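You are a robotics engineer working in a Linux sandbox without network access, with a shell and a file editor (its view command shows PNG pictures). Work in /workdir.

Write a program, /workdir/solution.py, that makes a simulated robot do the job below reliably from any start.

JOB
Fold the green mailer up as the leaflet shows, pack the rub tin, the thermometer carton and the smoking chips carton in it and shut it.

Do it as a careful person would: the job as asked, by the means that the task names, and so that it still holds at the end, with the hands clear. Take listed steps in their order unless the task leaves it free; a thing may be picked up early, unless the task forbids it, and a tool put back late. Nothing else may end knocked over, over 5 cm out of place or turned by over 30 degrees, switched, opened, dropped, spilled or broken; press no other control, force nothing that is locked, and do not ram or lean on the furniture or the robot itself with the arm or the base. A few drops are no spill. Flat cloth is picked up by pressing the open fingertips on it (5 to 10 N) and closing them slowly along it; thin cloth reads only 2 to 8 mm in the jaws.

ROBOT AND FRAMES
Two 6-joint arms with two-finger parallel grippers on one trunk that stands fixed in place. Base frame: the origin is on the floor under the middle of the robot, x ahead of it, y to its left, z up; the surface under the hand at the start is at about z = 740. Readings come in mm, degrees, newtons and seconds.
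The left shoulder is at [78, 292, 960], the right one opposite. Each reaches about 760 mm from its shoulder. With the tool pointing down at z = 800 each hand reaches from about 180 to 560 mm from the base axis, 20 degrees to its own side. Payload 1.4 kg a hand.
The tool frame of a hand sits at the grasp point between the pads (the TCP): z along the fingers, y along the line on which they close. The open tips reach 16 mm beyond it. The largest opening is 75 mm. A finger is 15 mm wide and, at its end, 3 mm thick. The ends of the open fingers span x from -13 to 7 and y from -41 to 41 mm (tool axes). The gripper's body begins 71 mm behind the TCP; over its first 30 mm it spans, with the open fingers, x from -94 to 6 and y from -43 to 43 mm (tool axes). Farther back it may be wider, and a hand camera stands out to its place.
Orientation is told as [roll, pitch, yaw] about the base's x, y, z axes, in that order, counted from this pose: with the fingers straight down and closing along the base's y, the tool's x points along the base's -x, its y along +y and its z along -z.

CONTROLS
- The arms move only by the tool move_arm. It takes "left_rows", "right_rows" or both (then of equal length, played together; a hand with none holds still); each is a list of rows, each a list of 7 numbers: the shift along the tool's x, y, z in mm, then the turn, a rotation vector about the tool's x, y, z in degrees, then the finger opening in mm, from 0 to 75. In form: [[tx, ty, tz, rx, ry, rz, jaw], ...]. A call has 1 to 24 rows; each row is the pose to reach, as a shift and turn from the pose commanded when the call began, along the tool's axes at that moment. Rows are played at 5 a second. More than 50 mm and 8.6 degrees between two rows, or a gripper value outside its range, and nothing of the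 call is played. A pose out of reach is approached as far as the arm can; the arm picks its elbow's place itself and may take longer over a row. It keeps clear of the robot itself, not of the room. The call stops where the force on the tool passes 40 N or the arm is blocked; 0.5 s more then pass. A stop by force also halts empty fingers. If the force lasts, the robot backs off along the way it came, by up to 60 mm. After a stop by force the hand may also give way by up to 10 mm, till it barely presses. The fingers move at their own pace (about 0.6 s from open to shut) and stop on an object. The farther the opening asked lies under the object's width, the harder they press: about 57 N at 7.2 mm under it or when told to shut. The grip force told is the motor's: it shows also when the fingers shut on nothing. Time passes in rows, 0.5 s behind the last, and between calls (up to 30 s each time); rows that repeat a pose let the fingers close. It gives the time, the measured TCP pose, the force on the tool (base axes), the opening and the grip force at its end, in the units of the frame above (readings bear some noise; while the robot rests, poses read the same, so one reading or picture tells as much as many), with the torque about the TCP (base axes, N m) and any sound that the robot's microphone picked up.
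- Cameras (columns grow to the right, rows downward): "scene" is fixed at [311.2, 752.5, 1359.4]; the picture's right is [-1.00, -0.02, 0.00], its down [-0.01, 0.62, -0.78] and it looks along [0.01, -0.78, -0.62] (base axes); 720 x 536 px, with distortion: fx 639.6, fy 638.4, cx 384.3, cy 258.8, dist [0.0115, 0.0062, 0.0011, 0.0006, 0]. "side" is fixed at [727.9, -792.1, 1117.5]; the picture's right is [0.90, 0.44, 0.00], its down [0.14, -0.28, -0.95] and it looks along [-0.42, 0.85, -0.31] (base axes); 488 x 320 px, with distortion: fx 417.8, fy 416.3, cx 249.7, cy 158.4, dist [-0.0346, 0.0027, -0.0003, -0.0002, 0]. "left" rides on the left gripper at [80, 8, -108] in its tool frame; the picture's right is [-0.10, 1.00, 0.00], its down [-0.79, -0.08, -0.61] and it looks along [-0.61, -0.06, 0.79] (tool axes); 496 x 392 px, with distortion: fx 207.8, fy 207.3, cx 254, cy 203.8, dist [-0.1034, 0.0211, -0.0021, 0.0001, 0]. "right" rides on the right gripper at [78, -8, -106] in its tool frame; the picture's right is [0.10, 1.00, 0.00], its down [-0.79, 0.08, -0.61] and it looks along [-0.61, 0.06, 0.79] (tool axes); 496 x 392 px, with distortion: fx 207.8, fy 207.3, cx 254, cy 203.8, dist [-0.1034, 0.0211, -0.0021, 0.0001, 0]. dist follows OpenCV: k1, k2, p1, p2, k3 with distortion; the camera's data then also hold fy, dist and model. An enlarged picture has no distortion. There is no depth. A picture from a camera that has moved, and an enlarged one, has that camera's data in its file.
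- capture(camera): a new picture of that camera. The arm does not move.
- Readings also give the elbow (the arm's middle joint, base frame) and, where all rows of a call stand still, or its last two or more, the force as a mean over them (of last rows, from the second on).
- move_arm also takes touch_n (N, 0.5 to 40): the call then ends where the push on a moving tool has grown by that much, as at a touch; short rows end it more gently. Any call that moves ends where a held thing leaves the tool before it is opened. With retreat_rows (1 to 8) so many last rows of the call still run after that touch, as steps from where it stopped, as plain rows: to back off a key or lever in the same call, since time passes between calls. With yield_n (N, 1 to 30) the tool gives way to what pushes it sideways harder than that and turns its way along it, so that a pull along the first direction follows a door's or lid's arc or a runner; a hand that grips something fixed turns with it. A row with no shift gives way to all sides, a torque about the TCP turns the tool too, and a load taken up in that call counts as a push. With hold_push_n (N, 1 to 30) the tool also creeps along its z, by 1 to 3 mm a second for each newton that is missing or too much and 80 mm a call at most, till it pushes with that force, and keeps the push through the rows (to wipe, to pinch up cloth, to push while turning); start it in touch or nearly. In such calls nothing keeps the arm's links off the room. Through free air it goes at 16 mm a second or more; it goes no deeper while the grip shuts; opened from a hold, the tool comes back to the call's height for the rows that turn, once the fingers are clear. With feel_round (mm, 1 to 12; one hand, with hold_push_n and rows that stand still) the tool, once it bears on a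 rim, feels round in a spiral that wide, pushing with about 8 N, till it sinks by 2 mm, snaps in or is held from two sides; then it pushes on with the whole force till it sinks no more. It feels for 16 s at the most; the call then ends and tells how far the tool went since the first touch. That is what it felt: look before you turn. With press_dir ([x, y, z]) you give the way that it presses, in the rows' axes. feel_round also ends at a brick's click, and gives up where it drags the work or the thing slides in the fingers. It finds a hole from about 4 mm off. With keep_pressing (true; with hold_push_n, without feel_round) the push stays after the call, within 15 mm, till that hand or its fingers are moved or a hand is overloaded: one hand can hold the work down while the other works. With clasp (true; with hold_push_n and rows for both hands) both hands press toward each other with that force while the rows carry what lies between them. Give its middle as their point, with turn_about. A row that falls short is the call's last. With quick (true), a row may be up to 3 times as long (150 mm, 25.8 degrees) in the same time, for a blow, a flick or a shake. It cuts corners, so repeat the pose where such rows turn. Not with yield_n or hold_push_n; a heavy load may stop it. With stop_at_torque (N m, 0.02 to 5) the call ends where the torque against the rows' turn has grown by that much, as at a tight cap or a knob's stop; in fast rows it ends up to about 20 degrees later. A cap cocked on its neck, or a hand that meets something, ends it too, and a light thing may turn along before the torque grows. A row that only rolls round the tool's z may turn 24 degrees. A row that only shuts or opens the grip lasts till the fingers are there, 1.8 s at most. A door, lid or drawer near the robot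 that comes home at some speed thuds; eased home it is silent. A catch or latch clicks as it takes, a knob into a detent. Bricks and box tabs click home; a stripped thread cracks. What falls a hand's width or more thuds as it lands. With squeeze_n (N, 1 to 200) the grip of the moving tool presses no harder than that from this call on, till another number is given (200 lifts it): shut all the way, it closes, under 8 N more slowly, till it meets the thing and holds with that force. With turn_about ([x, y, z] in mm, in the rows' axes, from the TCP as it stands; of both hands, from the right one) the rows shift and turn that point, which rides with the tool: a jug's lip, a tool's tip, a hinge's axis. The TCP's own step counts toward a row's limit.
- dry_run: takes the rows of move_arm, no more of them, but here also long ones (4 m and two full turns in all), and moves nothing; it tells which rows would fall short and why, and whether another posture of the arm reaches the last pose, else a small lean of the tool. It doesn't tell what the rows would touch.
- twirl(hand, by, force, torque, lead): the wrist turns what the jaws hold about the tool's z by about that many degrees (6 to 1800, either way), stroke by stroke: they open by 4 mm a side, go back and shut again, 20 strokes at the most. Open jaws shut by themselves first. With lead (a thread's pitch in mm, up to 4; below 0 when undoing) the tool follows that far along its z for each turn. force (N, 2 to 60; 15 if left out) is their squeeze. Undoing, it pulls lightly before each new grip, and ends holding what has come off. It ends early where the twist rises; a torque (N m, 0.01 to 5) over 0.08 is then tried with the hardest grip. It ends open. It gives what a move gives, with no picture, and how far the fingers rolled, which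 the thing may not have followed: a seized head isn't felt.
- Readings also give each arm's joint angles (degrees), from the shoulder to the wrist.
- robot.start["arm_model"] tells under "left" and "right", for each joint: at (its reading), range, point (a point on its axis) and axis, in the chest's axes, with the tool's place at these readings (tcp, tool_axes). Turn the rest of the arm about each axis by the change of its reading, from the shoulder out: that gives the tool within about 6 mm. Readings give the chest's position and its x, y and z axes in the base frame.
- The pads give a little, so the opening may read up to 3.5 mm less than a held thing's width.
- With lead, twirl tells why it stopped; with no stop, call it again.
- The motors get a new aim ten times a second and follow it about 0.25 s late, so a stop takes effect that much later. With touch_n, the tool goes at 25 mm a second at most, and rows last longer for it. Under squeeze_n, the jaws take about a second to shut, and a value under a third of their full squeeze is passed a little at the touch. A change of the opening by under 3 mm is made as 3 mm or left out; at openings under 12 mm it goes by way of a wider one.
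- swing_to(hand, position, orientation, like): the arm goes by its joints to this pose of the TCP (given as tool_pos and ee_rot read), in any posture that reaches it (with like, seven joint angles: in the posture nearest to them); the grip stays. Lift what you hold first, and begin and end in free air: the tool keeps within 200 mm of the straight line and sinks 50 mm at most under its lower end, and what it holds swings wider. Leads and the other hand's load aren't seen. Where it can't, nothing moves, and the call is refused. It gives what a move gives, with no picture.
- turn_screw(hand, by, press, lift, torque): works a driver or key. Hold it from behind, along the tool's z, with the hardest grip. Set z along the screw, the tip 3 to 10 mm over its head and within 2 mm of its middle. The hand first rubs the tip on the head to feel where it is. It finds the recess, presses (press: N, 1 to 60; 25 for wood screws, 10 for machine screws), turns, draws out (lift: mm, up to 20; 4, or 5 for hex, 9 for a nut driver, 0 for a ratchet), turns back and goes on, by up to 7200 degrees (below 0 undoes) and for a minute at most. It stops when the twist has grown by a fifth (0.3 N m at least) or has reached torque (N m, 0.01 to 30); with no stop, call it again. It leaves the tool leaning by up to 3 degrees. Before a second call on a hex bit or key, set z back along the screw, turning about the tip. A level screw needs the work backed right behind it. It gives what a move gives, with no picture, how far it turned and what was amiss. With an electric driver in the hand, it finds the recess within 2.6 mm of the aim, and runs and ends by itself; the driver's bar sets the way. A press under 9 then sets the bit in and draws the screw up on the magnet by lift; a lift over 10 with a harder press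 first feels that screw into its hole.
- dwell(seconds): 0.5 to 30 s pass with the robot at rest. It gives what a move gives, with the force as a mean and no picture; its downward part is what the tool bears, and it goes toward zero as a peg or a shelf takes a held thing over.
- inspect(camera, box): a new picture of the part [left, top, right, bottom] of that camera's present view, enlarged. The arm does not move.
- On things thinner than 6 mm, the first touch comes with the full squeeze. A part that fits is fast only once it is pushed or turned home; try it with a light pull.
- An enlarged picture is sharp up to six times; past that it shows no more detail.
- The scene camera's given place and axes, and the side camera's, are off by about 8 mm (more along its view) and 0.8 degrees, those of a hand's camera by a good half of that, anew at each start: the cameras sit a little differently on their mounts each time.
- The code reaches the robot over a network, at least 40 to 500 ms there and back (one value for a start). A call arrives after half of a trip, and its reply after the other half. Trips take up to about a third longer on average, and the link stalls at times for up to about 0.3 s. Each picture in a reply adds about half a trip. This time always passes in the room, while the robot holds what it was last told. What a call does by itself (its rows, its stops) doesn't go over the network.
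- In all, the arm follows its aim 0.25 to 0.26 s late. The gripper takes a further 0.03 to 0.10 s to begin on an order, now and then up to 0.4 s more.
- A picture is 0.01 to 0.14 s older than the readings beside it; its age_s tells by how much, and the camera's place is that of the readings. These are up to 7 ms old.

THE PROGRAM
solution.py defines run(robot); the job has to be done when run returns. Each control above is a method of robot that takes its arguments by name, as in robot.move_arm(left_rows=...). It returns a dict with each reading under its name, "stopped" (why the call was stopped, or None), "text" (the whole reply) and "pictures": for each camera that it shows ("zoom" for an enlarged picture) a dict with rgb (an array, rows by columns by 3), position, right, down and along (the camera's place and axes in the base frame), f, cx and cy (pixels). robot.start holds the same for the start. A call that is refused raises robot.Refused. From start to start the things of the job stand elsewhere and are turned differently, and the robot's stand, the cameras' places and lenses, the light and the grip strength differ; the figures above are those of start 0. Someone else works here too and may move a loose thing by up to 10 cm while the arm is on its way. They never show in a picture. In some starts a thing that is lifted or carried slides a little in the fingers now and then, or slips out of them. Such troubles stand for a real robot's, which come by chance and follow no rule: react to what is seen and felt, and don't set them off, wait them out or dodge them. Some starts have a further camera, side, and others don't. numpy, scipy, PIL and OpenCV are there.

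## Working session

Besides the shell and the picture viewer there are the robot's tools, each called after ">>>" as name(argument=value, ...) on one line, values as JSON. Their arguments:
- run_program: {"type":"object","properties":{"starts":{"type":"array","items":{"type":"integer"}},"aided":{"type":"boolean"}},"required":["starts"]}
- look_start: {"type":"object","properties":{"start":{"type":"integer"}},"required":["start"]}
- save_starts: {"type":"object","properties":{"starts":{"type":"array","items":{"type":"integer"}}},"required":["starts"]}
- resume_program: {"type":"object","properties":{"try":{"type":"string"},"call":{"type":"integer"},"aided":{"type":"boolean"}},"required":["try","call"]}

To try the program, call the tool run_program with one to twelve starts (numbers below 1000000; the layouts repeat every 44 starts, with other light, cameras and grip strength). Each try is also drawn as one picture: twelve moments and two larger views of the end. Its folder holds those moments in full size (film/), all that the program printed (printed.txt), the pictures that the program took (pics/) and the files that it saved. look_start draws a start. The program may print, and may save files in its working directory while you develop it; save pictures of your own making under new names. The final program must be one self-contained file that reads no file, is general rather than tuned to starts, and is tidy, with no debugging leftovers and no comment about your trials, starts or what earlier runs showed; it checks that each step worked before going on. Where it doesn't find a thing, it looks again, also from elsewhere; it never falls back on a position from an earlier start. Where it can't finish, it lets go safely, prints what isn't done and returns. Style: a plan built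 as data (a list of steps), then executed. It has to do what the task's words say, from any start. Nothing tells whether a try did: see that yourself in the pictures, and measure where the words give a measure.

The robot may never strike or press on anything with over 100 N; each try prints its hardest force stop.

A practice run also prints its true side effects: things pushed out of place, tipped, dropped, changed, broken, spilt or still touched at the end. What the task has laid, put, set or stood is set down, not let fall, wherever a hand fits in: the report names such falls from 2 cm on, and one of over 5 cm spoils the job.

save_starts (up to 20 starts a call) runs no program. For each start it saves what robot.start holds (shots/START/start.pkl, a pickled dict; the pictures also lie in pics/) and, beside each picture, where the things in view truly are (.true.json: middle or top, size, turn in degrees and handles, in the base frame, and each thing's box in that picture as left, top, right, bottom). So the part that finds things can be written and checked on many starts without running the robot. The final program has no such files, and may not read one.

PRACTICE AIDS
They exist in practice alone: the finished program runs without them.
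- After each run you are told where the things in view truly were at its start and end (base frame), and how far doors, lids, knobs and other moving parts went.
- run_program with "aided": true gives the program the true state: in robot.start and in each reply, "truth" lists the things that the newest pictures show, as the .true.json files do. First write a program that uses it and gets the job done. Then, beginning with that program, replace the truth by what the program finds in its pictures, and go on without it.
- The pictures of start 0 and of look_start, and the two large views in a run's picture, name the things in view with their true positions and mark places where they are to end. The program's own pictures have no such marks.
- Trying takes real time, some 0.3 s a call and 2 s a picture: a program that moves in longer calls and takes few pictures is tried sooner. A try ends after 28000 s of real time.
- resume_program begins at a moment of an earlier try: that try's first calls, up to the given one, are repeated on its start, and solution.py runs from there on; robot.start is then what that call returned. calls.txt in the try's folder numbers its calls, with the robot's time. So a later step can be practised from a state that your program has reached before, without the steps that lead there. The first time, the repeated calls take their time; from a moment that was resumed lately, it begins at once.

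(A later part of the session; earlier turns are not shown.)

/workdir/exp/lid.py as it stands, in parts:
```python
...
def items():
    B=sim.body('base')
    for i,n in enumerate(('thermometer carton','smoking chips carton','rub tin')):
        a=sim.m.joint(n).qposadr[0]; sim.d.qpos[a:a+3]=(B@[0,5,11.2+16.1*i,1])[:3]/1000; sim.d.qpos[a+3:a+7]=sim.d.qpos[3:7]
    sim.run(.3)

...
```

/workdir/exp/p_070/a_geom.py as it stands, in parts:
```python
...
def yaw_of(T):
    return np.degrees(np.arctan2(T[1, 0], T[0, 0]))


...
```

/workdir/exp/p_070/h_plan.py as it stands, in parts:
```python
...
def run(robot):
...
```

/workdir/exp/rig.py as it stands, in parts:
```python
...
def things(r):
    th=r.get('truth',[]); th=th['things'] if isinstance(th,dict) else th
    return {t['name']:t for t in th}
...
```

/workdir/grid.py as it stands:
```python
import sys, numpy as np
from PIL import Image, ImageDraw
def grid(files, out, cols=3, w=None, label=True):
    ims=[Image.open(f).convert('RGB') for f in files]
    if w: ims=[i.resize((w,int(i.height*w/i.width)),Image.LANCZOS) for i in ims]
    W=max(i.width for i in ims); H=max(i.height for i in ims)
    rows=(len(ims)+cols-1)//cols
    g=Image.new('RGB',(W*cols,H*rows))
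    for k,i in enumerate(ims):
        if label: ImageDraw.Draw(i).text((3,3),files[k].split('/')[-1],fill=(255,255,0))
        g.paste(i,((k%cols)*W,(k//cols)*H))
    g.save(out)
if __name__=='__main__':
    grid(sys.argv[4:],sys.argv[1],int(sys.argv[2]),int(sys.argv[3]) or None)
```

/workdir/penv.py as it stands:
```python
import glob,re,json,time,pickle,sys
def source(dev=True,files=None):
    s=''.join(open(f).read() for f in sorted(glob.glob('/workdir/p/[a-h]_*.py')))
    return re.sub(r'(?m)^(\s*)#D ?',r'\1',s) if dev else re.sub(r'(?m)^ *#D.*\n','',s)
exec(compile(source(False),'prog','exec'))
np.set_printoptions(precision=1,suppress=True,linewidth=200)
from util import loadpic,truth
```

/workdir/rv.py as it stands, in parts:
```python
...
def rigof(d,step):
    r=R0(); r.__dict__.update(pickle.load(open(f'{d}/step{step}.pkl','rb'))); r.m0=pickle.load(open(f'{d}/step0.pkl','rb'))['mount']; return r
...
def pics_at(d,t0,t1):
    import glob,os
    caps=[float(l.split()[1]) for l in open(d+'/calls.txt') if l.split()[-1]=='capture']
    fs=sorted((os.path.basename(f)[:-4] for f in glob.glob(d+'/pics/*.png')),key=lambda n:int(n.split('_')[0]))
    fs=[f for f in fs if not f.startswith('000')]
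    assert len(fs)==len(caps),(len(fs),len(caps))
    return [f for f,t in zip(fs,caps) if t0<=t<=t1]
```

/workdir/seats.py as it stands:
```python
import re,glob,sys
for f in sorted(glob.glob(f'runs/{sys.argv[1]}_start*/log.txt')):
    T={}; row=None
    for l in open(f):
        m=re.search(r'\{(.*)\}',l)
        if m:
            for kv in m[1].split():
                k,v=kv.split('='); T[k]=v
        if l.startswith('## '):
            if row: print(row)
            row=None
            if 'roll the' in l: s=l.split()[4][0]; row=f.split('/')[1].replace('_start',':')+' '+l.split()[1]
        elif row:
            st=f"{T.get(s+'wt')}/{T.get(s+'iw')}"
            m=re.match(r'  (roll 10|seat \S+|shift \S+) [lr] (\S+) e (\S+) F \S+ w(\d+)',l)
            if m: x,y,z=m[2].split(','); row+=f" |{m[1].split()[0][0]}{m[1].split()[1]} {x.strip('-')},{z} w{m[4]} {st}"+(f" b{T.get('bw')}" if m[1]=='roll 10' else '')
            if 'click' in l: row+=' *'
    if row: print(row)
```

>>> run_program(starts=[44,69,66,58,53,57,87,61], aided=true)

```text
start 44: the program ran to its end; ended at 1547 s after 781 calls; force stops 0; side effects: none; picture: runs/070_start44/film.png
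truly, at the start (base frame, mm): green mailer middle [237.0, -20.0, 741.0], turned -95.0 degrees; rub tin middle [345.0, 331.0, 748.0], turned 16.0 degrees; green mailer inside top [241.0, -20.0, 743.0], turned -95.0 degrees; thermometer carton middle [254.0, -349.0, 748.0], turned 124.0 degrees; smoking chips carton middle [482.0, 179.0, 748.0], turned 145.0 degrees; green mailer right back ear middle [313.0, -139.0, 741.0], turned to 0.0 degrees (shut 90.0, open 0.0); green mailer left back ear middle [332.0, 85.0, 741.0], turned to 0.0 degrees (shut 90.0, open 0.0); green mailer back wall middle [324.0, -27.0, 741.0], turned to -0.0 degrees (shut 90.0, open 0.0); green mailer right lid wing middle [399.0, -142.0, 741.0], turned to 0.0 degrees (shut 90.0, open 0.0); green mailer right outer wall middle [226.0, -148.0, 741.0], turned to -0.0 degrees (shut 90.0, open 0.0); green mailer left inner wall middle [255.0, 185.0, 741.0], turned to -0.0 degrees (shut 90.0, open 0.0); green mailer left wall top middle [252.0, 147.0, 741.0], turned to -0.0 degrees (shut 90.0, open 0.0); green mailer left lid wing middle [417.0, 73.0, 741.0], turned to 0.0 degrees (shut 90.0, open 0.0); green mailer lid middle [409.0, -35.0, 741.0], turned to -0.0 degrees (shut 90.0, open 0.0); green mailer left outer wall middle [248.0, 109.0, 741.0], turned to -0.0 degrees (shut 90.0, open 0.0); green mailer right wall top middle [223.0, -187.0, 741.0], turned to -0.0 degrees (shut 90.0, open 0.0)
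truly, at the end (base frame, mm): green mailer right wall top middle [427.0, -90.0, 812.0], turned to 92.3 degrees (shut 90.0, open 0.0); green mailer left wall top middle [420.0, 91.0, 812.0], turned to 92.8 degrees (shut 90.0, open 0.0); green mailer right outer wall middle [427.0, -93.0, 777.0], turned to 89.6 degrees (shut 90.0, open 0.0); green mailer right lid wing middle [429.0, -79.0, 784.0], turned to 94.3 degrees (shut 90.0, open 0.0); green mailer left outer wall middle [420.0, 94.0, 777.0], turned to 89.6 degrees (shut 90.0, open 0.0); green mailer left lid wing middle [423.0, 80.0, 784.0], turned to 95.1 degrees (shut 90.0, open 0.0); green mailer left inner wall middle [421.0, 87.0, 778.0], turned to 86.6 degrees (shut 90.0, open 0.0); green mailer lid middle [424.0, 1.0, 810.0], turned to 91.5 degrees (shut 90.0, open 0.0); green mailer front wall middle [372.0, -1.0, 777.0], turned to 89.3 degrees (shut 90.0, open 0.0); green mailer tuck flap middle [375.0, -1.0, 776.0], turned to 88.1 degrees (shut 90.0, open 0.0); green mailer back wall middle [474.0, 2.0, 777.0], turned to 91.1 degrees (shut 90.0, open 0.0)
truly, parts that move: green mailer right back ear turns from 90 (shut) to 0 (open) degrees: 0 at the start, -68.2 to 172 on the way, 89.5 at the end; green mailer left back ear turns from 90 (shut) to 0 (open) degrees: 0 at the start, -42.5 to 159 on the way, 89.5 at the end; green mailer back wall turns from 90 (shut) to 0 (open) degrees: -0 at the start, -0 to 159.5 on the way, 91.1 at the end; green mailer right lid wing turns from 90 (shut) to 0 (open) degrees: 0 at the start, -25.5 to 166.6 on the way, 94.3 at the end; green mailer right outer wall turns from 90 (shut) to 0 (open) degrees: -0 at the start, -0.4 to 90.4 on the way, 89.6 at the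 end; green mailer left inner wall turns from 90 (shut) to 0 (open) degrees: -0 at the start, -0 to 110.8 on the way, 86.6 at the end; green mailer left wall top turns from 90 (shut) to 0 (open) degrees: -0 at the start, -0.3 to 98.9 on the way, 92.8 at the end; green mailer left lid wing turns from 90 (shut) to 0 (open) degrees: 0 at the start, -22.8 to 165.2 on the way, 95.1 at the end

start 69: the program ran to its end; ended at 1467 s after 779 calls; force stops 0; side effects: none; picture: runs/070_start69/film.png
truly, at the start (base frame, mm): green mailer middle [225.0, -120.0, 741.0], turned -91.0 degrees; rub tin middle [297.0, 227.0, 748.0], turned -149.0 degrees; green mailer inside top [229.0, -120.0, 743.0], turned -91.0 degrees; thermometer carton middle [317.0, -463.0, 748.0], turned 138.0 degrees; smoking chips carton middle [458.0, 130.0, 748.0], turned 105.0 degrees; green mailer right lid wing middle [395.0, -230.0, 741.0], turned to 0.0 degrees (shut 90.0, open 0.0); green mailer right back ear middle [309.0, -234.0, 741.0], turned to 0.0 degrees (shut 90.0, open 0.0); green mailer left wall top middle [226.0, 47.0, 741.0], turned to -0.0 degrees (shut 90.0, open 0.0); green mailer left inner wall middle [227.0, 85.0, 741.0], turned to -0.0 degrees (shut 90.0, open 0.0); green mailer right wall top middle [223.0, -288.0, 741.0], turned to -0.0 degrees (shut 90.0, open 0.0); green mailer right inner wall middle [222.0, -326.0, 741.0], turned to -0.0 degrees (shut 90.0, open 0.0); green mailer left outer wall middle [226.0, 9.0, 741.0], turned to -0.0 degrees (shut 90.0, open 0.0); green mailer right outer wall middle [223.0, -249.0, 741.0], turned to -0.0 degrees (shut 90.0, open 0.0); green mailer left back ear middle [311.0, -9.0, 741.0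], turned to 0.0 degrees (shut 90.0, open 0.0); green mailer lid middle [397.0, -122.0, 741.0], turned to -0.0 degrees (shut 90.0, open 0.0); green mailer back wall middle [312.0, -121.0, 741.0], turned to -0.0 degrees (shut 90.0, open 0.0)
truly, at the end (base frame, mm): green mailer right wall top middle [448.0, -86.0, 812.0], turned to 91.0 degrees (shut 90.0, open 0.0); green mailer left wall top middle [448.0, 95.0, 813.0], turned to 81.3 degrees (shut 90.0, open 0.0); green mailer right outer wall middle [448.0, -89.0, 777.0], turned to 89.6 degrees (shut 90.0, open 0.0); green mailer left outer wall middle [448.0, 98.0, 777.0], turned to 89.7 degrees (shut 90.0, open 0.0); green mailer right lid wing middle [450.0, -75.0, 784.0], turned to 95.5 degrees (shut 90.0, open 0.0); green mailer left inner wall middle [448.0, 91.0, 779.0], turned to 98.1 degrees (shut 90.0, open 0.0); green mailer lid middle [448.0, 4.0, 810.0], turned to 91.5 degrees (shut 90.0, open 0.0); green mailer front wall middle [396.0, 5.0, 777.0], turned to 89.3 degrees (shut 90.0, open 0.0); green mailer tuck flap middle [399.0, 5.0, 776.0], turned to 88.1 degrees (shut 90.0, open 0.0); control knob middle [445.0, 488.0, 756.0], turned -65.0 degrees; control knob middle [528.0, 488.0, 756.0], turned -130.0 degrees
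truly, parts that move: green mailer right lid wing turns from 90 (shut) to 0 (open) degrees: 0 at the start, -24.7 to 166.2 on the way, 95.5 at the end; green mailer right back ear turns from 90 (shut) to 0 (open) degrees: 0 at the start, -63.1 to 172 on the way, 89.5 at the end; green mailer left wall top turns from 90 (shut) to 0 (open) degrees: -0 at the start, -0.3 to 98.9 on the way, 81.3 at the end; green mailer left inner wall turns from 90 (shut) to 0 (open) degrees: -0 at the start, -0 to 110.4 on the way, 98.1 at the end; green mailer right wall top turns from 90 (shut) to 0 (open) degrees: -0 at the start, -0.1 to 98.8 on the way, 91 at the end; green mailer right inner wall turns from 90 (shut) to 0 (open) degrees: -0 at the start, -0 to 111 on the way, 88.4 at the end; green mailer left outer wall turns from 90 (shut) to 0 (open) degrees: -0 at the start, -1.9 to 90.4 on the way, 89.7 at the end; green mailer right outer wall turns from 90 (shut) to 0 (open) degrees: -0 at the start, -0.4 to 90.4 on the way, 89.6 at the end

start 66: the program ran to its end; ended at 1451 s after 764 calls; force stops 0; side effects: none; picture: runs/070_start66/film.png
truly, at the start (base frame, mm): green mailer middle [248.0, -113.0, 741.0], turned -98.0 degrees; rub tin middle [295.0, 186.0, 748.0], turned -101.0 degrees; green mailer inside top [251.0, -114.0, 743.0], turned -98.0 degrees; thermometer carton middle [338.0, -496.0, 748.0], turned 59.0 degrees; smoking chips carton middle [401.0, 115.0, 748.0], turned 87.0 degrees; green mailer left outer wall middle [265.0, 15.0, 741.0], turned to -0.0 degrees (shut 90.0, open 0.0); green mailer left wall top middle [271.0, 53.0, 741.0], turned to -0.0 degrees (shut 90.0, open 0.0); green mailer left inner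 wall middle [276.0, 91.0, 741.0], turned to -0.0 degrees (shut 90.0, open 0.0); green mailer right lid wing middle [402.0, -244.0, 741.0], turned to 0.0 degrees (shut 90.0, open 0.0); green mailer right back ear middle [317.0, -237.0, 741.0], turned to 0.0 degrees (shut 90.0, open 0.0); green mailer left back ear middle [348.0, -13.0, 741.0], turned to 0.0 degrees (shut 90.0, open 0.0); green mailer left front ear middle [178.0, 10.0, 741.0], turned to -0.0 degrees (shut 90.0, open 0.0); green mailer right wall top middle [224.0, -279.0, 741.0], turned to -0.0 degrees (shut 90.0, open 0.0); green mailer right inner wall middle [219.0, -317.0, 741.0], turned to -0.0 degrees (shut 90.0, open 0.0); green mailer right outer wall middle [230.0, -241.0, 741.0], turned to -0.0 degrees (shut 90.0, open 0.0); green mailer back wall middle [334.0, -125.0, 741.0], turned to -0.0 degrees (shut 90.0, open 0.0)
truly, at the end (base frame, mm): green mailer right wall top middle [433.0, -91.0, 813.0], turned to 83.5 degrees (shut 90.0, open 0.0); green mailer left wall top middle [441.0, 89.0, 813.0], turned to 82.0 degrees (shut 90.0, open 0.0); green mailer right outer wall middle [433.0, -94.0, 777.0], turned to 89.6 degrees (shut 90.0, open 0.0); green mailer right lid wing middle [436.0, -81.0, 784.0], turned to 94.6 degrees (shut 90.0, open 0.0); green mailer right inner wall middle [433.0, -87.0, 779.0], turned to 95.9 degrees (shut 90.0, open 0.0); green mailer left outer wall middle [441.0, 92.0, 777.0], turned to 89.7 degrees (shut 90.0, open 0.0); green mailer left inner wall middle [441.0, 85.0, 779.0], turned to 97.3 degrees (shut 90.0, open 0.0); green mailer left lid wing middle [443.0, 78.0, 784.0], turned to 95.2 degrees (shut 90.0, open 0.0); green mailer lid middle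 [437.0, -1.0, 810.0], turned to 91.5 degrees (shut 90.0, open 0.0); green mailer front wall middle [385.0, 1.0, 777.0], turned to 89.3 degrees (shut 90.0, open 0.0); green mailer tuck flap middle [388.0, 1.0, 776.0], turned to 88.1 degrees (shut 90.0, open 0.0); green mailer back wall middle [488.0, -3.0, 777.0], turned to 91.1 degrees (shut 90.0, open 0.0); control knob middle [445.0, 488.0, 756.0], turned -65.0 degrees; control knob middle [528.0, 488.0, 756.0], turned -130.0 degrees; knob bezel middle [445.0, 572.0, 746.0], turned -90.0 degrees
truly, parts that move: green mailer left outer wall turns from 90 (shut) to 0 (open) degrees: -0 at the start, -3.6 to 90.4 on the way, 89.7 at the end; green mailer left wall top turns from 90 (shut) to 0 (open) degrees: -0 at the start, -0.3 to 99 on the way, 82 at the end; green mailer left inner wall turns from 90 (shut) to 0 (open) degrees: -0 at the start, -0 to 110.2 on the way, 97.3 at the end; green mailer right lid wing turns from 90 (shut) to 0 (open) degrees: 0 at the start, -25 to 164.5 on the way, 94.6 at the end; green mailer right back ear turns from 90 (shut) to 0 (open) degrees: 0 at the start, -66.4 to 169.2 on the way, 89.5 at the end; green mailer left back ear turns from 90 (shut) to 0 (open) degrees: 0 at the start, -60.6 to 171 on the way, 89.5 at the end; green mailer left front ear turns from 90 (shut) to 0 (open) degrees: -0 at the start, -27.8 to 159.9 on the way, 89.5 at the end; green mailer right wall top turns from 90 (shut) to 0 (open) degrees: -0 at the start, -0.1 to 99 on the way, 83.5 at the end

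start 58: the program ran to its end; ended at 1507 s after 829 calls; force stops 0; side effects: none; picture: runs/070_start58/film.png
truly, at the start (base frame, mm): green mailer middle [256.0, -102.0, 741.0], turned -100.0 degrees; rub tin middle [301.0, 252.0, 748.0], turned -54.0 degrees; green mailer inside top [260.0, -103.0, 743.0], turned -100.0 degrees; thermometer carton middle [451.0, -384.0, 748.0], turned -122.0 degrees; smoking chips carton middle [460.0, 131.0, 748.0], turned -167.0 degrees; green mailer left wall top middle [284.0, 63.0, 741.0], turned to -0.0 degrees (shut 90.0, open 0.0); green mailer left inner wall middle [291.0, 100.0, 741.0], turned to -0.0 degrees (shut 90.0, open 0.0); green mailer right back ear middle [322.0, -228.0, 741.0], turned to 0.0 degrees (shut 90.0, open 0.0); green mailer back wall middle [342.0, -117.0, 741.0], turned to -0.0 degrees (shut 90.0, open 0.0); green mailer right outer wall middle [235.0, -230.0, 741.0], turned to -0.0 degrees (shut 90.0, open 0.0); green mailer left outer wall middle [278.0, 25.0, 741.0], turned to -0.0 degrees (shut 90.0, open 0.0); green mailer left front ear middle [191.0, 23.0, 741.0], turned to -0.0 degrees (shut 90.0, open 0.0); green mailer right wall top middle [229.0, -268.0, 741.0], turned to -0.0 degrees (shut 90.0, open 0.0); green mailer right front ear middle [153.0, -199.0, 741.0], turned to -0.0 degrees (shut 90.0, open 0.0); green mailer right lid wing middle [408.0, -238.0, 741.0], turned to 0.0 degrees (shut 90.0, open 0.0); green mailer left back ear middle [360.0, -5.0, 741.0], turned to 0.0 degrees (shut 90.0, open 0.0)
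truly, at the end (base frame, mm): green mailer right wall top middle [425.0, -96.0, 812.0], turned to 92.4 degrees (shut 90.0, open 0.0); green mailer left wall top middle [433.0, 84.0, 812.0], turned to 91.8 degrees (shut 90.0, open 0.0); green mailer right outer wall middle [425.0, -100.0, 777.0], turned to 89.6 degrees (shut 90.0, open 0.0); green mailer right lid wing middle [428.0, -87.0, 784.0], turned to 93.1 degrees (shut 90.0, open 0.0); green mailer left outer wall middle [433.0, 87.0, 777.0], turned to 89.6 degrees (shut 90.0, open 0.0); green mailer left lid wing middle [434.0, 74.0, 784.0], turned to 94.5 degrees (shut 90.0, open 0.0); green mailer left inner wall middle [432.0, 80.0, 778.0], turned to 87.6 degrees (shut 90.0, open 0.0); green mailer lid middle [429.0, -6.0, 810.0], turned to 91.5 degrees (shut 90.0, open 0.0); green mailer front wall middle [377.0, -4.0, 777.0], turned to 89.3 degrees (shut 90.0, open 0.0); green mailer tuck flap middle [380.0, -4.0, 776.0], turned to 88.1 degrees (shut 90.0, open 0.0); green mailer back wall middle [480.0, -8.0, 777.0], turned to 91.1 degrees (shut 90.0, open 0.0); control knob middle [445.0, 538.0, 756.0], turned -65.0 degrees; control knob middle [528.0, 538.0, 756.0], turned -130.0 degrees
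truly, parts that move: green mailer left wall top turns from 90 (shut) to 0 (open) degrees: -0 at the start, -0.3 to 99 on the way, 91.8 at the end; green mailer left inner wall turns from 90 (shut) to 0 (open) degrees: -0 at the start, -0 to 109.8 on the way, 87.6 at the end; green mailer right back ear turns from 90 (shut) to 0 (open) degrees: 0 at the start, -64.4 to 172 on the way, 89.5 at the end; green mailer back wall turns from 90 (shut) to 0 (open) degrees: -0 at the start, -0 to 157.3 on the way, 91.1 at the end; green mailer right outer wall turns from 90 (shut) to 0 (open) degrees: -0 at the start, -2.5 to 90.4 on the way, 89.6 at the end; green mailer left outer wall turns from 90 (shut) to 0 (open) degrees: -0 at the start, -2.5 to 90.3 on the way, 89.6 at the end; green mailer left front ear turns from 90 (shut) to 0 (open) degrees: -0 at the start, -70.5 to 158.5 on the way, 89.5 at the end; green mailer right wall top turns from 90 (shut) to 0 (open) degrees: -0 at the start, -0.1 to 98.7 on the way, 92.4 at the end

start 53: the program ran to its end; ended at 1464 s after 817 calls; force stops 0; side effects: none; picture: runs/070_start53/film.png
truly, at the start (base frame, mm): green mailer middle [403.0, -127.0, 741.0], turned -66.0 degrees; rub tin middle [395.0, 237.0, 748.0], turned 178.0 degrees; green mailer inside top [407.0, -125.0, 743.0], turned -66.0 degrees; thermometer carton middle [482.0, -491.0, 748.0], turned 115.0 degrees; smoking chips carton middle [588.0, 225.0, 748.0], turned -146.0 degrees; green mailer front wall middle [325.0, -163.0, 741.0], turned to 0.0 degrees (shut 90.0, open 0.0); green mailer left front ear middle [279.0, -60.0, 741.0], turned to -0.0 degrees (shut 90.0, open 0.0); green mailer right front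 ear middle [372.0, -265.0, 741.0], turned to -0.0 degrees (shut 90.0, open 0.0); green mailer left outer wall middle [350.0, -10.0, 741.0], turned to -0.0 degrees (shut 90.0, open 0.0); green mailer right outer wall middle [457.0, -245.0, 741.0], turned to -0.0 degrees (shut 90.0, open 0.0); control knob middle [495.0, 488.0, 756.0], turned -65.0 degrees; green mailer left wall top middle [334.0, 26.0, 741.0], turned to -0.0 degrees (shut 90.0, open 0.0); green mailer back wall middle [483.0, -91.0, 741.0], turned to -0.0 degrees (shut 90.0, open 0.0); green mailer right wall top middle [473.0, -280.0, 741.0], turned to -0.0 degrees (shut 90.0, open 0.0); green mailer left back ear middle [435.0, 11.0, 741.0], turned to 0.0 degrees (shut 90.0, open 0.0); green mailer left inner wall middle [318.0, 60.0, 741.0], turned to -0.0 degrees (shut 90.0, open 0.0)
truly, at the end (base frame, mm): green mailer right wall top middle [443.0, -96.0, 813.0], turned to 80.4 degrees (shut 90.0, open 0.0); green mailer left wall top middle [447.0, 85.0, 812.0], turned to 92.2 degrees (shut 90.0, open 0.0); green mailer right outer wall middle [443.0, -99.0, 777.0], turned to 89.7 degrees (shut 90.0, open 0.0); green mailer right lid wing middle [446.0, -86.0, 784.0], turned to 94.1 degrees (shut 90.0, open 0.0); green mailer left outer wall middle [447.0, 88.0, 777.0], turned to 89.6 degrees (shut 90.0, open 0.0); green mailer left lid wing middle [449.0, 75.0, 784.0], turned to 93.1 degrees (shut 90.0, open 0.0); green mailer left inner wall middle [447.0, 81.0, 778.0], turned to 87.2 degrees (shut 90.0, open 0.0); green mailer lid middle [445.0, -5.0, 810.0], turned to 91.5 degrees (shut 90.0, open 0.0); green mailer front wall middle [393.0, -4.0, 777.0], turned to 89.3 degrees (shut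 90.0, open 0.0); control knob middle [495.0, 488.0, 756.0], turned -65.0 degrees; control knob middle [578.0, 488.0, 756.0], turned -130.0 degrees
truly, parts that move: green mailer front wall turns from 90 (shut) to 0 (open) degrees: 0 at the start, 0 to 163 on the way, 89.3 at the end; green mailer left front ear turns from 90 (shut) to 0 (open) degrees: -0 at the start, -78.8 to 163.2 on the way, 89.5 at the end; green mailer right front ear turns from 90 (shut) to 0 (open) degrees: -0 at the start, -78.8 to 163.7 on the way, 89.5 at the end; green mailer left outer wall turns from 90 (shut) to 0 (open) degrees: -0 at the start, -1.7 to 90.4 on the way, 89.6 at the end; green mailer right outer wall turns from 90 (shut) to 0 (open) degrees: -0 at the start, -4.5 to 90.4 on the way, 89.7 at the end; green mailer left wall top turns from 90 (shut) to 0 (open) degrees: -0 at the start, -0.3 to 98.9 on the way, 92.2 at the end; green mailer back wall turns from 90 (shut) to 0 (open) degrees: -0 at the start, -0 to 153.6 on the way, 91.1 at the end; green mailer right wall top turns from 90 (shut) to 0 (open) degrees: -0 at the start, -0.1 to 98.9 on the way, 80.4 at the end

start 57: the program ran to its end; ended at 1324 s after 716 calls; force stops 0; side effects: none; picture: runs/070_start57/film.png
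truly, at the start (base frame, mm): green mailer middle [292.0, -29.0, 741.0], turned -78.0 degrees; rub tin middle [323.0, 328.0, 748.0], turned 46.0 degrees; green mailer inside top [296.0, -28.0, 743.0], turned -78.0 degrees; thermometer carton middle [293.0, -405.0, 748.0], turned -121.0 degrees; smoking chips carton middle [458.0, 258.0, 748.0], turned 150.0 degrees; green mailer left back ear middle [352.0, 99.0, 741.0], turned to 0.0 degrees (shut 90.0, open 0.0); green mailer left lid wing middle [437.0, 113.0, 741.0], turned to 0.0 degrees (shut 90.0, open 0.0); green mailer left inner wall middle [249.0, 172.0, 741.0], turned to -0.0 degrees (shut 90.0, open 0.0); green mailer left wall top middle [257.0, 135.0, 741.0], turned to -0.0 degrees (shut 90.0, open 0.0); green mailer left outer wall middle [265.0, 97.0, 741.0], turned to -0.0 degrees (shut 90.0, open 0.0); green mailer front wall middle [207.0, -47.0, 741.0], turned to 0.0 degrees (shut 90.0, open 0.0); green mailer right front ear middle [232.0, -157.0, 741.0], turned to -0.0 degrees (shut 90.0, open 0.0); green mailer right outer wall middle [319.0, -155.0, 741.0], turned to -0.0 degrees (shut 90.0, open 0.0); green mailer back wall middle [377.0, -11.0, 741.0], turned to -0.0 degrees (shut 90.0, open 0.0); green mailer right wall top middle [327.0, -193.0, 741.0], turned to -0.0 degrees (shut 90.0, open 0.0); green mailer lid middle [461.0, 7.0, 741.0], turned to -0.0 degrees (shut 90.0, open 0.0)
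truly, at the end (base frame, mm): green mailer right wall top middle [436.0, -97.0, 812.0], turned to 92.2 degrees (shut 90.0, open 0.0); green mailer left wall top middle [441.0, 83.0, 812.0], turned to 91.0 degrees (shut 90.0, open 0.0); green mailer right outer wall middle [436.0, -100.0, 777.0], turned to 89.6 degrees (shut 90.0, open 0.0); green mailer right lid wing middle [439.0, -86.0, 784.0], turned to 95.4 degrees (shut 90.0, open 0.0); green mailer left outer wall middle [441.0, 87.0, 777.0], turned to 89.6 degrees (shut 90.0, open 0.0); green mailer left lid wing middle [443.0, 73.0, 784.0], turned to 94.2 degrees (shut 90.0, open 0.0); green mailer left inner wall middle [441.0, 80.0, 778.0], turned to 88.4 degrees (shut 90.0, open 0.0); green mailer lid middle [439.0, -7.0, 810.0], turned to 91.5 degrees (shut 90.0, open 0.0); green mailer front wall middle [387.0, -5.0, 777.0], turned to 89.3 degrees (shut 90.0, open 0.0); green mailer tuck flap middle [390.0, -5.0, 776.0], turned to 88.1 degrees (shut 90.0, open 0.0); green mailer back wall middle [489.0, -8.0, 777.0], turned to 91.1 degrees (shut 90.0, open 0.0)
truly, parts that move: green mailer left back ear turns from 90 (shut) to 0 (open) degrees: 0 at the start, -59.1 to 172 on the way, 89.5 at the end; green mailer left lid wing turns from 90 (shut) to 0 (open) degrees: 0 at the start, -25.2 to 167.7 on the way, 94.2 at the end; green mailer left inner wall turns from 90 (shut) to 0 (open) degrees: -0 at the start, -0 to 108.8 on the way, 88.4 at the end; green mailer left wall top turns from 90 (shut) to 0 (open) degrees: -0 at the start, -0.3 to 98.9 on the way, 91 at the end; green mailer left outer wall turns from 90 (shut) to 0 (open) degrees: -0 at the start, -1.7 to 90.3 on the way, 89.6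 at the end; green mailer front wall turns from 90 (shut) to 0 (open) degrees: 0 at the start, 0 to 158.6 on the way, 89.3 at the end; green mailer right front ear turns from 90 (shut) to 0 (open) degrees: -0 at the start, -64.1 to 162.1 on the way, 89.5 at the end; green mailer right outer wall turns from 90 (shut) to 0 (open) degrees: -0 at the start, -0.1 to 90.4 on the way, 89.6 at the end

start 87: the program ran to its end; ended at 1399 s after 718 calls; force stops 0; side effects: none; picture: runs/070_start87/film.png
truly, at the start (base frame, mm): green mailer middle [275.0, 15.0, 741.0], turned -118.0 degrees; rub tin middle [223.0, 328.0, 748.0], turned 130.0 degrees; green mailer inside top [278.0, 13.0, 743.0], turned -118.0 degrees; thermometer carton middle [379.0, -288.0, 748.0], turned -85.0 degrees; smoking chips carton middle [442.0, 333.0, 748.0], turned 3.0 degrees; green mailer left inner wall middle [372.0, 196.0, 741.0], turned to -0.0 degrees (shut 90.0, open 0.0); green mailer back wall middle [352.0, -26.0, 741.0], turned to -0.0 degrees (shut 90.0, open 0.0); green mailer right back ear middle [297.0, -125.0, 741.0], turned to 0.0 degrees (shut 90.0, open 0.0); green mailer left wall top middle [354.0, 163.0, 741.0], turned to -0.0 degrees (shut 90.0, open 0.0); green mailer left outer wall middle [336.0, 129.0, 741.0], turned to -0.0 degrees (shut 90.0, open 0.0); green mailer left front ear middle [253.0, 155.0, 741.0], turned to -0.0 degrees (shut 90.0, open 0.0); green mailer lid middle [427.0, -66.0, 741.0], turned to -0.0 degrees (shut 90.0, open 0.0); green mailer right lid wing middle [375.0, -161.0, 741.0], turned to 0.0 degrees (shut 90.0, open 0.0); green mailer right outer wall middle [214.0, -98.0, 741.0], turned to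 -0.0 degrees (shut 90.0, open 0.0); green mailer right wall top middle [196.0, -133.0, 741.0], turned to -0.0 degrees (shut 90.0, open 0.0); green mailer left back ear middle [404.0, 74.0, 741.0], turned to 0.0 degrees (shut 90.0, open 0.0)
truly, at the end (base frame, mm): green mailer middle [433.0, -6.0, 741.0], turned -56.0 degrees; rub tin middle [195.0, 234.0, 748.0], turned 128.0 degrees; green mailer inside top [436.0, -4.0, 743.0], turned -56.0 degrees; thermometer carton middle [436.0, -1.0, 751.0], turned -55.0 degrees; smoking chips carton middle [432.0, -8.0, 767.0], turned -57.0 degrees; green mailer left lid wing middle [418.0, 113.0, 862.0], turned to -4.8 degrees (shut 90.0, open 0.0); green mailer left wall top middle [383.0, 69.0, 813.0], turned to 84.2 degrees (shut 90.0, open 0.0); green mailer tuck flap middle [476.0, 22.0, 944.0], turned to -1.2 degrees (shut 90.0, open 0.0); green mailer left outer wall middle [381.0, 72.0, 777.0], turned to 89.6 degrees (shut 90.0, open 0.0); green mailer left inner wall middle [385.0, 66.0, 779.0], turned to 95.2 degrees (shut 90.0, open 0.0); green mailer lid middle [476.0, 22.0, 862.0], turned to -0.1 degrees (shut 90.0, open 0.0); green mailer right wall top middle [482.0, -82.0, 813.0], turned to 84.7 degrees (shut 90.0, open 0.0); green mailer right front ear middle [458.0, -97.0, 776.0], turned to 89.5 degrees (shut 90.0, open 0.0); green mailer right lid wing middle [538.0, -66.0, 862.0], turned to -7.1 degrees (shut 90.0, open 0.0); green mailer front wall middle [390.0, -35.0, 777.0], turned to 90.0 degrees (shut 90.0, open 0.0); green mailer right inner wall middle [480.0, -78.0, 779.0], turned to 94.7 degrees (shut 90.0, open 0.0)
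truly, parts that move: green mailer left inner wall turns from 90 (shut) to 0 (open) degrees: -0 at the start, -0 to 111 on the way, 95.2 at the end; green mailer back wall turns from 90 (shut) to 0 (open) degrees: -0 at the start, -0 to 161.5 on the way, 90 at the end; green mailer right back ear turns from 90 (shut) to 0 (open) degrees: 0 at the start, -72.3 to 166.2 on the way, 89.5 at the end; green mailer left wall top turns from 90 (shut) to 0 (open) degrees: -0 at the start, -0.3 to 98.9 on the way, 84.2 at the end; green mailer left outer wall turns from 90 (shut) to 0 (open) degrees: -0 at the start, -1.1 to 90.4 on the way, 89.6 at the end; green mailer left front ear turns from 90 (shut) to 0 (open) degrees: -0 at the start, -78.8 to 168.6 on the way, 89.5 at the end; green mailer lid turns from 90 (shut) to 0 (open) degrees: -0 at the start, -0.1 to 12 on the way, -0.1 at the end; green mailer right lid wing turns from 90 (shut) to 0 (open) degrees: 0 at the start, -26.5 to 33 on the way, -7.1 at the end

start 61: the program ran to its end; ended at 1416 s after 735 calls; force stops 0; side effects: none; picture: runs/070_start61/film.png
truly, at the start (base frame, mm): green mailer middle [414.0, 46.0, 741.0], turned -68.0 degrees; rub tin middle [495.0, 419.0, 748.0], turned -116.0 degrees; green mailer inside top [418.0, 48.0, 743.0], turned -68.0 degrees; thermometer carton middle [446.0, -291.0, 748.0], turned 160.0 degrees; smoking chips carton middle [634.0, 373.0, 748.0], turned -158.0 degrees; green mailer front wall middle [334.0, 14.0, 741.0], turned to 0.0 degrees (shut 90.0, open 0.0); green mailer right front ear middle [377.0, -90.0, 741.0], turned to -0.0 degrees (shut 90.0, open 0.0); green mailer left front ear middle [293.0, 119.0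, 741.0], turned to -0.0 degrees (shut 90.0, open 0.0); green mailer right outer wall middle [462.0, -74.0, 741.0], turned to -0.0 degrees (shut 90.0, open 0.0); green mailer right wall top middle [477.0, -110.0, 741.0], turned to -0.0 degrees (shut 90.0, open 0.0); green mailer left outer wall middle [367.0, 166.0, 741.0], turned to -0.0 degrees (shut 90.0, open 0.0); green mailer right inner wall middle [491.0, -145.0, 741.0], turned to -0.0 degrees (shut 90.0, open 0.0); green mailer back wall middle [495.0, 78.0, 741.0], turned to -0.0 degrees (shut 90.0, open 0.0); green mailer left wall top middle [352.0, 202.0, 741.0], turned to -0.0 degrees (shut 90.0, open 0.0); green mailer right back ear middle [536.0, -27.0, 741.0], turned to 0.0 degrees (shut 90.0, open 0.0); green mailer left inner wall middle [338.0, 237.0, 741.0], turned to -0.0 degrees (shut 90.0, open 0.0)
truly, at the end (base frame, mm): green mailer left wall top middle [435.0, 95.0, 812.0], turned to 92.8 degrees (shut 90.0, open 0.0); green mailer right wall top middle [434.0, -86.0, 813.0], turned to 81.0 degrees (shut 90.0, open 0.0); green mailer left outer wall middle [435.0, 98.0, 777.0], turned to 89.6 degrees (shut 90.0, open 0.0); green mailer right outer wall middle [434.0, -89.0, 777.0], turned to 89.7 degrees (shut 90.0, open 0.0); green mailer left lid wing middle [437.0, 84.0, 784.0], turned to 95.3 degrees (shut 90.0, open 0.0); green mailer right lid wing middle [436.0, -76.0, 784.0], turned to 94.1 degrees (shut 90.0, open 0.0); green mailer left inner wall middle [435.0, 91.0, 778.0], turned to 86.6 degrees (shut 90.0, open 0.0); green mailer lid middle [435.0, 4.0, 810.0], turned to 91.5 degrees (shut 90.0, open 0.0); green mailer front wall middle [383.0, 5.0, 777.0], turned to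 89.3 degrees (shut 90.0, open 0.0); green mailer back wall middle [485.0, 4.0, 777.0], turned to 91.1 degrees (shut 90.0, open 0.0)
truly, parts that move: green mailer front wall turns from 90 (shut) to 0 (open) degrees: 0 at the start, 0 to 162.9 on the way, 89.3 at the end; green mailer right front ear turns from 90 (shut) to 0 (open) degrees: -0 at the start, -78.2 to 164.8 on the way, 89.5 at the end; green mailer left front ear turns from 90 (shut) to 0 (open) degrees: -0 at the start, -78.2 to 161.9 on the way, 89.5 at the end; green mailer right outer wall turns from 90 (shut) to 0 (open) degrees: -0 at the start, -5.1 to 90.4 on the way, 89.7 at the end; green mailer right wall top turns from 90 (shut) to 0 (open) degrees: -0 at the start, -0 to 98.7 on the way, 81 at the end; green mailer left outer wall turns from 90 (shut) to 0 (open) degrees: -0 at the start, -1.8 to 90.4 on the way, 89.6 at the end; green mailer right inner wall turns from 90 (shut) to 0 (open) degrees: -0 at the start, -0 to 109.4 on the way, 98.4 at the end; green mailer back wall turns from 90 (shut) to 0 (open) degrees: -0 at the start, -0 to 156.3 on the way, 91.1 at the end
```

```bash
cd /workdir; for f in runs/070_start*/log.txt; do echo "== $(echo $f | cut -d/ -f2)"; grep "TROUBLE\|FAILED\|CRASH\|STOP" $f | grep -v "left the tool" | cut -c1-130; done; awk '/^## 20 /,0' runs/070_start87/log.txt | cut -c1-170 | head -50
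```

```text
== 070_start44
== 070_start53
  TROUBLE the left side did not lock {y=-3 yaw=-90}
== 070_start57
== 070_start58
  STOP stopped in row 20 (right hand): the arm was blocked; the commanded pose is now the measured one
  TROUBLE stopped in row 20 (right hand): the arm was blocked; the commanded pose is now the measured one {x=443 y=-5}
== 070_start61
  STOP right hand out of reach, approached as far as the arm can: row 6 (row 6: the arm would meet the robot's body; short by 5.0 
== 070_start66
  STOP right hand out of reach, approached as far as the arm can: row 6 (row 6: the arm would meet the robot's body; short by 5.0 
== 070_start69
  STOP right hand out of reach, approached as far as the arm can: row 6 (row 6: the arm would meet the robot's body; short by 5.0 
== 070_start87
  STOP stopped in row 18 (left hand): the arm was blocked; the commanded pose is now the measured one
  TROUBLE stopped in row 18 (left hand): the arm was blocked; the commanded pose is now the measured one {lbe=90}
  TROUBLE no hand gets at the rub tin {}
  TROUBLE no hand gets at the rub tin {}
  TROUBLE no hand gets at the rub tin {}
  TROUBLE no hand gets at the rub tin {}
FAILED pack the rub tin {x=433 y=-6 yaw=-56 liw=95 bw=90 rbe=90 lwt=84 low=90 lfe=90 rlw=-7 row=90 rwt=85 lbe=90 riw=95 llw=-5 fw=
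## 20 pack the rub tin t=1291.0 {}
  look lrss 1422/64 e -9,7,2 d 1,-1,0 0,0,1 -2,1,0 0,1,-1 l=0 {}
  near rub 3.0 -28,2,1 {}
  drag 8/7 0 1 l -343,90,9 e 8,16,-8 F 0,-1,0 w0 {rub=195,234,748,128,0}
  near rub 5.7 -25,0,3 {}
  things rub -14,1,-3 {}
  TROUBLE no hand gets at the rub tin {}
## 20r pack the rub tin t=1326.3 {}
  look lrss 1465/75 e -10,7,1 d 1,0,0 0,-1,2 -3,1,0 0,1,-2 l=-0 {}
  near rub None None {}
  near rub None None {}
  things rub -14,1,-3 {}
  TROUBLE no hand gets at the rub tin {}
## 20rr pack the rub tin t=1350.0 {}
  look lrss 1462/76 e -9,7,2 d 1,-1,0 0,0,1 -2,1,0 0,1,-1 l=1 {}
  near rub None None {}
  near rub None None {}
  things rub -14,1,-4 {}
  TROUBLE no hand gets at the rub tin {}
## 20rrr pack the rub tin t=1373.5 {}
  look lrss 1454/68 e -9,7,2 d 1,-1,0 0,0,1 -2,1,0 0,1,-1 l=1 {}
  near rub None None {}
  near rub None None {}
  things rub -14,0,-3 {}
  TROUBLE no hand gets at the rub tin {}
FAILED pack the rub tin {x=433 y=-6 yaw=-56 liw=95 bw=90 rbe=90 lwt=84 low=90 lfe=90 rlw=-7 row=90 rwt=85 lbe=90 riw=95 llw=-5 fw=90 rfe=90}
```

```bash
cd /workdir && python3 seats.py 070 | cut -c1-170
```

```text
070:44 15 |r10 77,23 w13 69/109 b91 |ss14 84,75 w9 73/107 * |sp19 82,70 w15 94/86
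070:44 16 |r10 80,25 w14 69/107 b91 |ss14 87,77 w9 69/111 * |sp19 87,74 w15 93/86
070:53 15 |r10 80,26 w10 68/112 b91 |ss14 87,75 w10 70/110 * |sp19 86,69 w15 80/99
070:53 16 |r10 77,25 w14 69/106 b91 |ss14 86,75 w9 69/110 |sp19 86,70 w15 69/109 |ss22 86,74 w9 69/111 |sp23 85,69 w15 69/108 |ss30 86,73 w9 69/110 |sp26 86,67 w14 69/108
070:53 16r |r10 83,16 w18 69/108 b91 |r10 86,16 w13 69/111 b91 * |ss14 89,74 w10 80/100 |sp19 88,69 w14 92/87
070:57 15 |r10 81,28 w13 69/108 b91 * |ss14 88,76 w10 81/99 |sp19 87,72 w15 93/87
070:57 16 |r10 81,19 w14 74/106 b91 * |ss14 86,75 w9 82/98 |sp19 84,70 w15 92/88
070:58 15 |r10 78,29 w14 70/106 b91 |ss14 86,78 w9 70/111 * |sp19 84,73 w15 93/87
070:58 16 |r10 77,23 w14 70/106 b91 |ss14 86,78 w9 70/110 * |sp19 85,73 w15 93/87
070:61 15 |r10 78,25 w14 69/106 b91 |ss14 86,74 w9 69/109 |sp19 85,70 w15 76/104 |ss22 87,74 w9 78/104 * |sp23 85,69 w15 81/99
070:61 16 |r10 79,24 w15 69/106 b91 |ss14 86,77 w9 69/111 * |sp19 85,72 w15 93/86
070:66 15 |r10 79,26 w13 69/109 b91 |ss14 87,77 w10 73/109 * |sp19 87,73 w15 84/96
070:66 16 |r10 77,23 w15 70/105 b91 |ss14 85,75 w9 70/110 |sp19 84,70 w15 79/100 * |ss22 86,74 w9 79/100 |sp23 84,70 w15 82/98
070:69 15 |r10 71,27 w22 85/80 b91 |ss14 85,77 w9 69/111 * |sp19 84,70 w15 92/88
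070:69 16 |r10 77,24 w14 69/106 b91 |ss14 86,76 w9 69/110 * |sp19 85,71 w15 81/98
070:87 15 |r10 72,29 w22 86/78 b91 |ss14 86,78 w9 70/110 * |sp19 86,74 w15 85/95
070:87 16 |r10 79,20 w13 69/109 b91 |ss14 86,76 w9 71/109
070:87 16r |r10 83,13 w17 71/109 b91 |r10 85,13 w13 69/111 b91 * |ss14 90,75 w10 81/100 |sp19 88,69 w15 84/95
```

```bash
cd /workdir && sed -n 1,22p runs/070_start87/log.txt | cut -c1-200; awk '/^## 18 /,/^## 20 /' runs/070_start87/log.txt | grep "near\|held\|drag\|gripped" | cut -c1-140; python3 - <<'E'
from rv import *
d='runs/070_start87'; fs=pics_at(d,1291,1326); print(fs)
r=rigof(d,20); print(r.free_from,r.free_to,{n:(T[:2,3],yaw_of(T)) for n,T in r.things.items()})
import subprocess
pick=[f for f in fs if 'left' in f][1:4]+[f for f in fs if 'scene' in f][-1:]
subprocess.run(['python3','grid.py','g.png','2','496']+[f'{d}/pics/{f}.png' for f in pick]); print(pick)
E
```

```text
## 0 find the mailer t=0.0 {x=275 y=15 yaw=-118 the=379,-288,748,-85,0 smo=442,333,748,3,0 rub=223,328,748,130,0}
  look all 1209/58 e 0,-7,0 d 9,-6,13 -1,4,3 -16,2,-3 {}
## 1 calibrate the arms t=2.3 {}
  cal 8 [-3. -11.1 1.7 -2.4 2.8 -1.2 8.1 0.7 4.2 1.5 0.9 -2.4 -0.1 -0.2 -0.5 0.8 -0.1 1. 0.6 0.6 3.9 1.8 0.4 -2.7 -0. 0.2 -0.1] rms 1.02 4.1
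  settle left 7.3 3.4
  look scene 379/0 e -8,0,2 d -25,8,-1 {}
  look side 373/0 e -8,0,2 d -17,-4,2 {}
## 2 find the things t=27.6 {}
  things the 4,4,3 smo -18,14,1 rub -19,1,1 {}
  leaflet 665,659,656,684,674,662 663.5116433259238
## 3 clear the blank's way t=37.5 {}
  things the 4,4,3 smo -23,11,2 rub -19,1,1 {}
  near the 2.7 -4,5,2 {}
  gripped r 226,231,6 e 0,0,0 F 0,0,1 w41 {the=376,-289,748,-85,0}
  held 3,2,1 10 {the=374,-289,785,-85,1}
  down r 325,286,7 e -1,-3,1 F 0,-1,4 w41 {the=388,-409,749,179,2}
  things the 3,3,2 smo -22,11,1 rub -19,2,1 {}
## 4 bring the blank before the robot t=75.9 {}
  look lrs 1231/50 e -10,2,2 d 0,-1,1 1,0,3 -2,1,0 {}
  drag 8/7 0 1,6 l -151,27,5 e -4,6,0 F 0,-1,0 w0 r 32,212,12 e 0,2,7 F 2,-1,-2 w0 {x=346 y=-2 yaw=-98}
  look lrs 1120/28 e -7,3,3 d 1,-1,0 -1,1,-4 0,0,0 {}
  drag 3/2 0 5,5 l -138,-5,4 e 0,0,-1 F 0,-1,-1 w0 r 97,110,6 e 1,1,1 F 1,-1,-1 w0 {x=354 yaw=-94}
  near the 2.8 0,6,1 {}
  gripped r 345,209,6 e 4,1,3 F 0,0,1 w41 {}
  held 3,5,1 10 {the=386,-410,786,179,1}
  held 3,4,2 10 {the=421,-3,832,-129,7}
  near the 5.9 1,8,4 {the=435,-9,751,-129,0}
  near smo 2.9 -28,11,2 {}
  gripped l -342,162,7 e 2,3,3 F 0,0,0 w53 {}
  held None 10 {smo=380,366,785,88,1}
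  held 3,-2,-1 10 {smo=424,-14,838,-56,6}
  near smo 3.2 -6,6,1 {x=433 smo=432,-8,767,-57,0}
['685_left', '686_right', '687_scene', '688_side', '690_left', '706_left']
270.0 663.5116433259238 {'thermometer carton': (array([ 388.1, -402.8]), np.float64(0.28845417570550835)), 'smoking chips carton': (array([353.2, 378.1]), np.float64(90.10242702468982)), 'rub tin': (array([203.7, 329.5]), np.float64(130.9858719895527))}
['690_left', '706_left', '687_scene']
```

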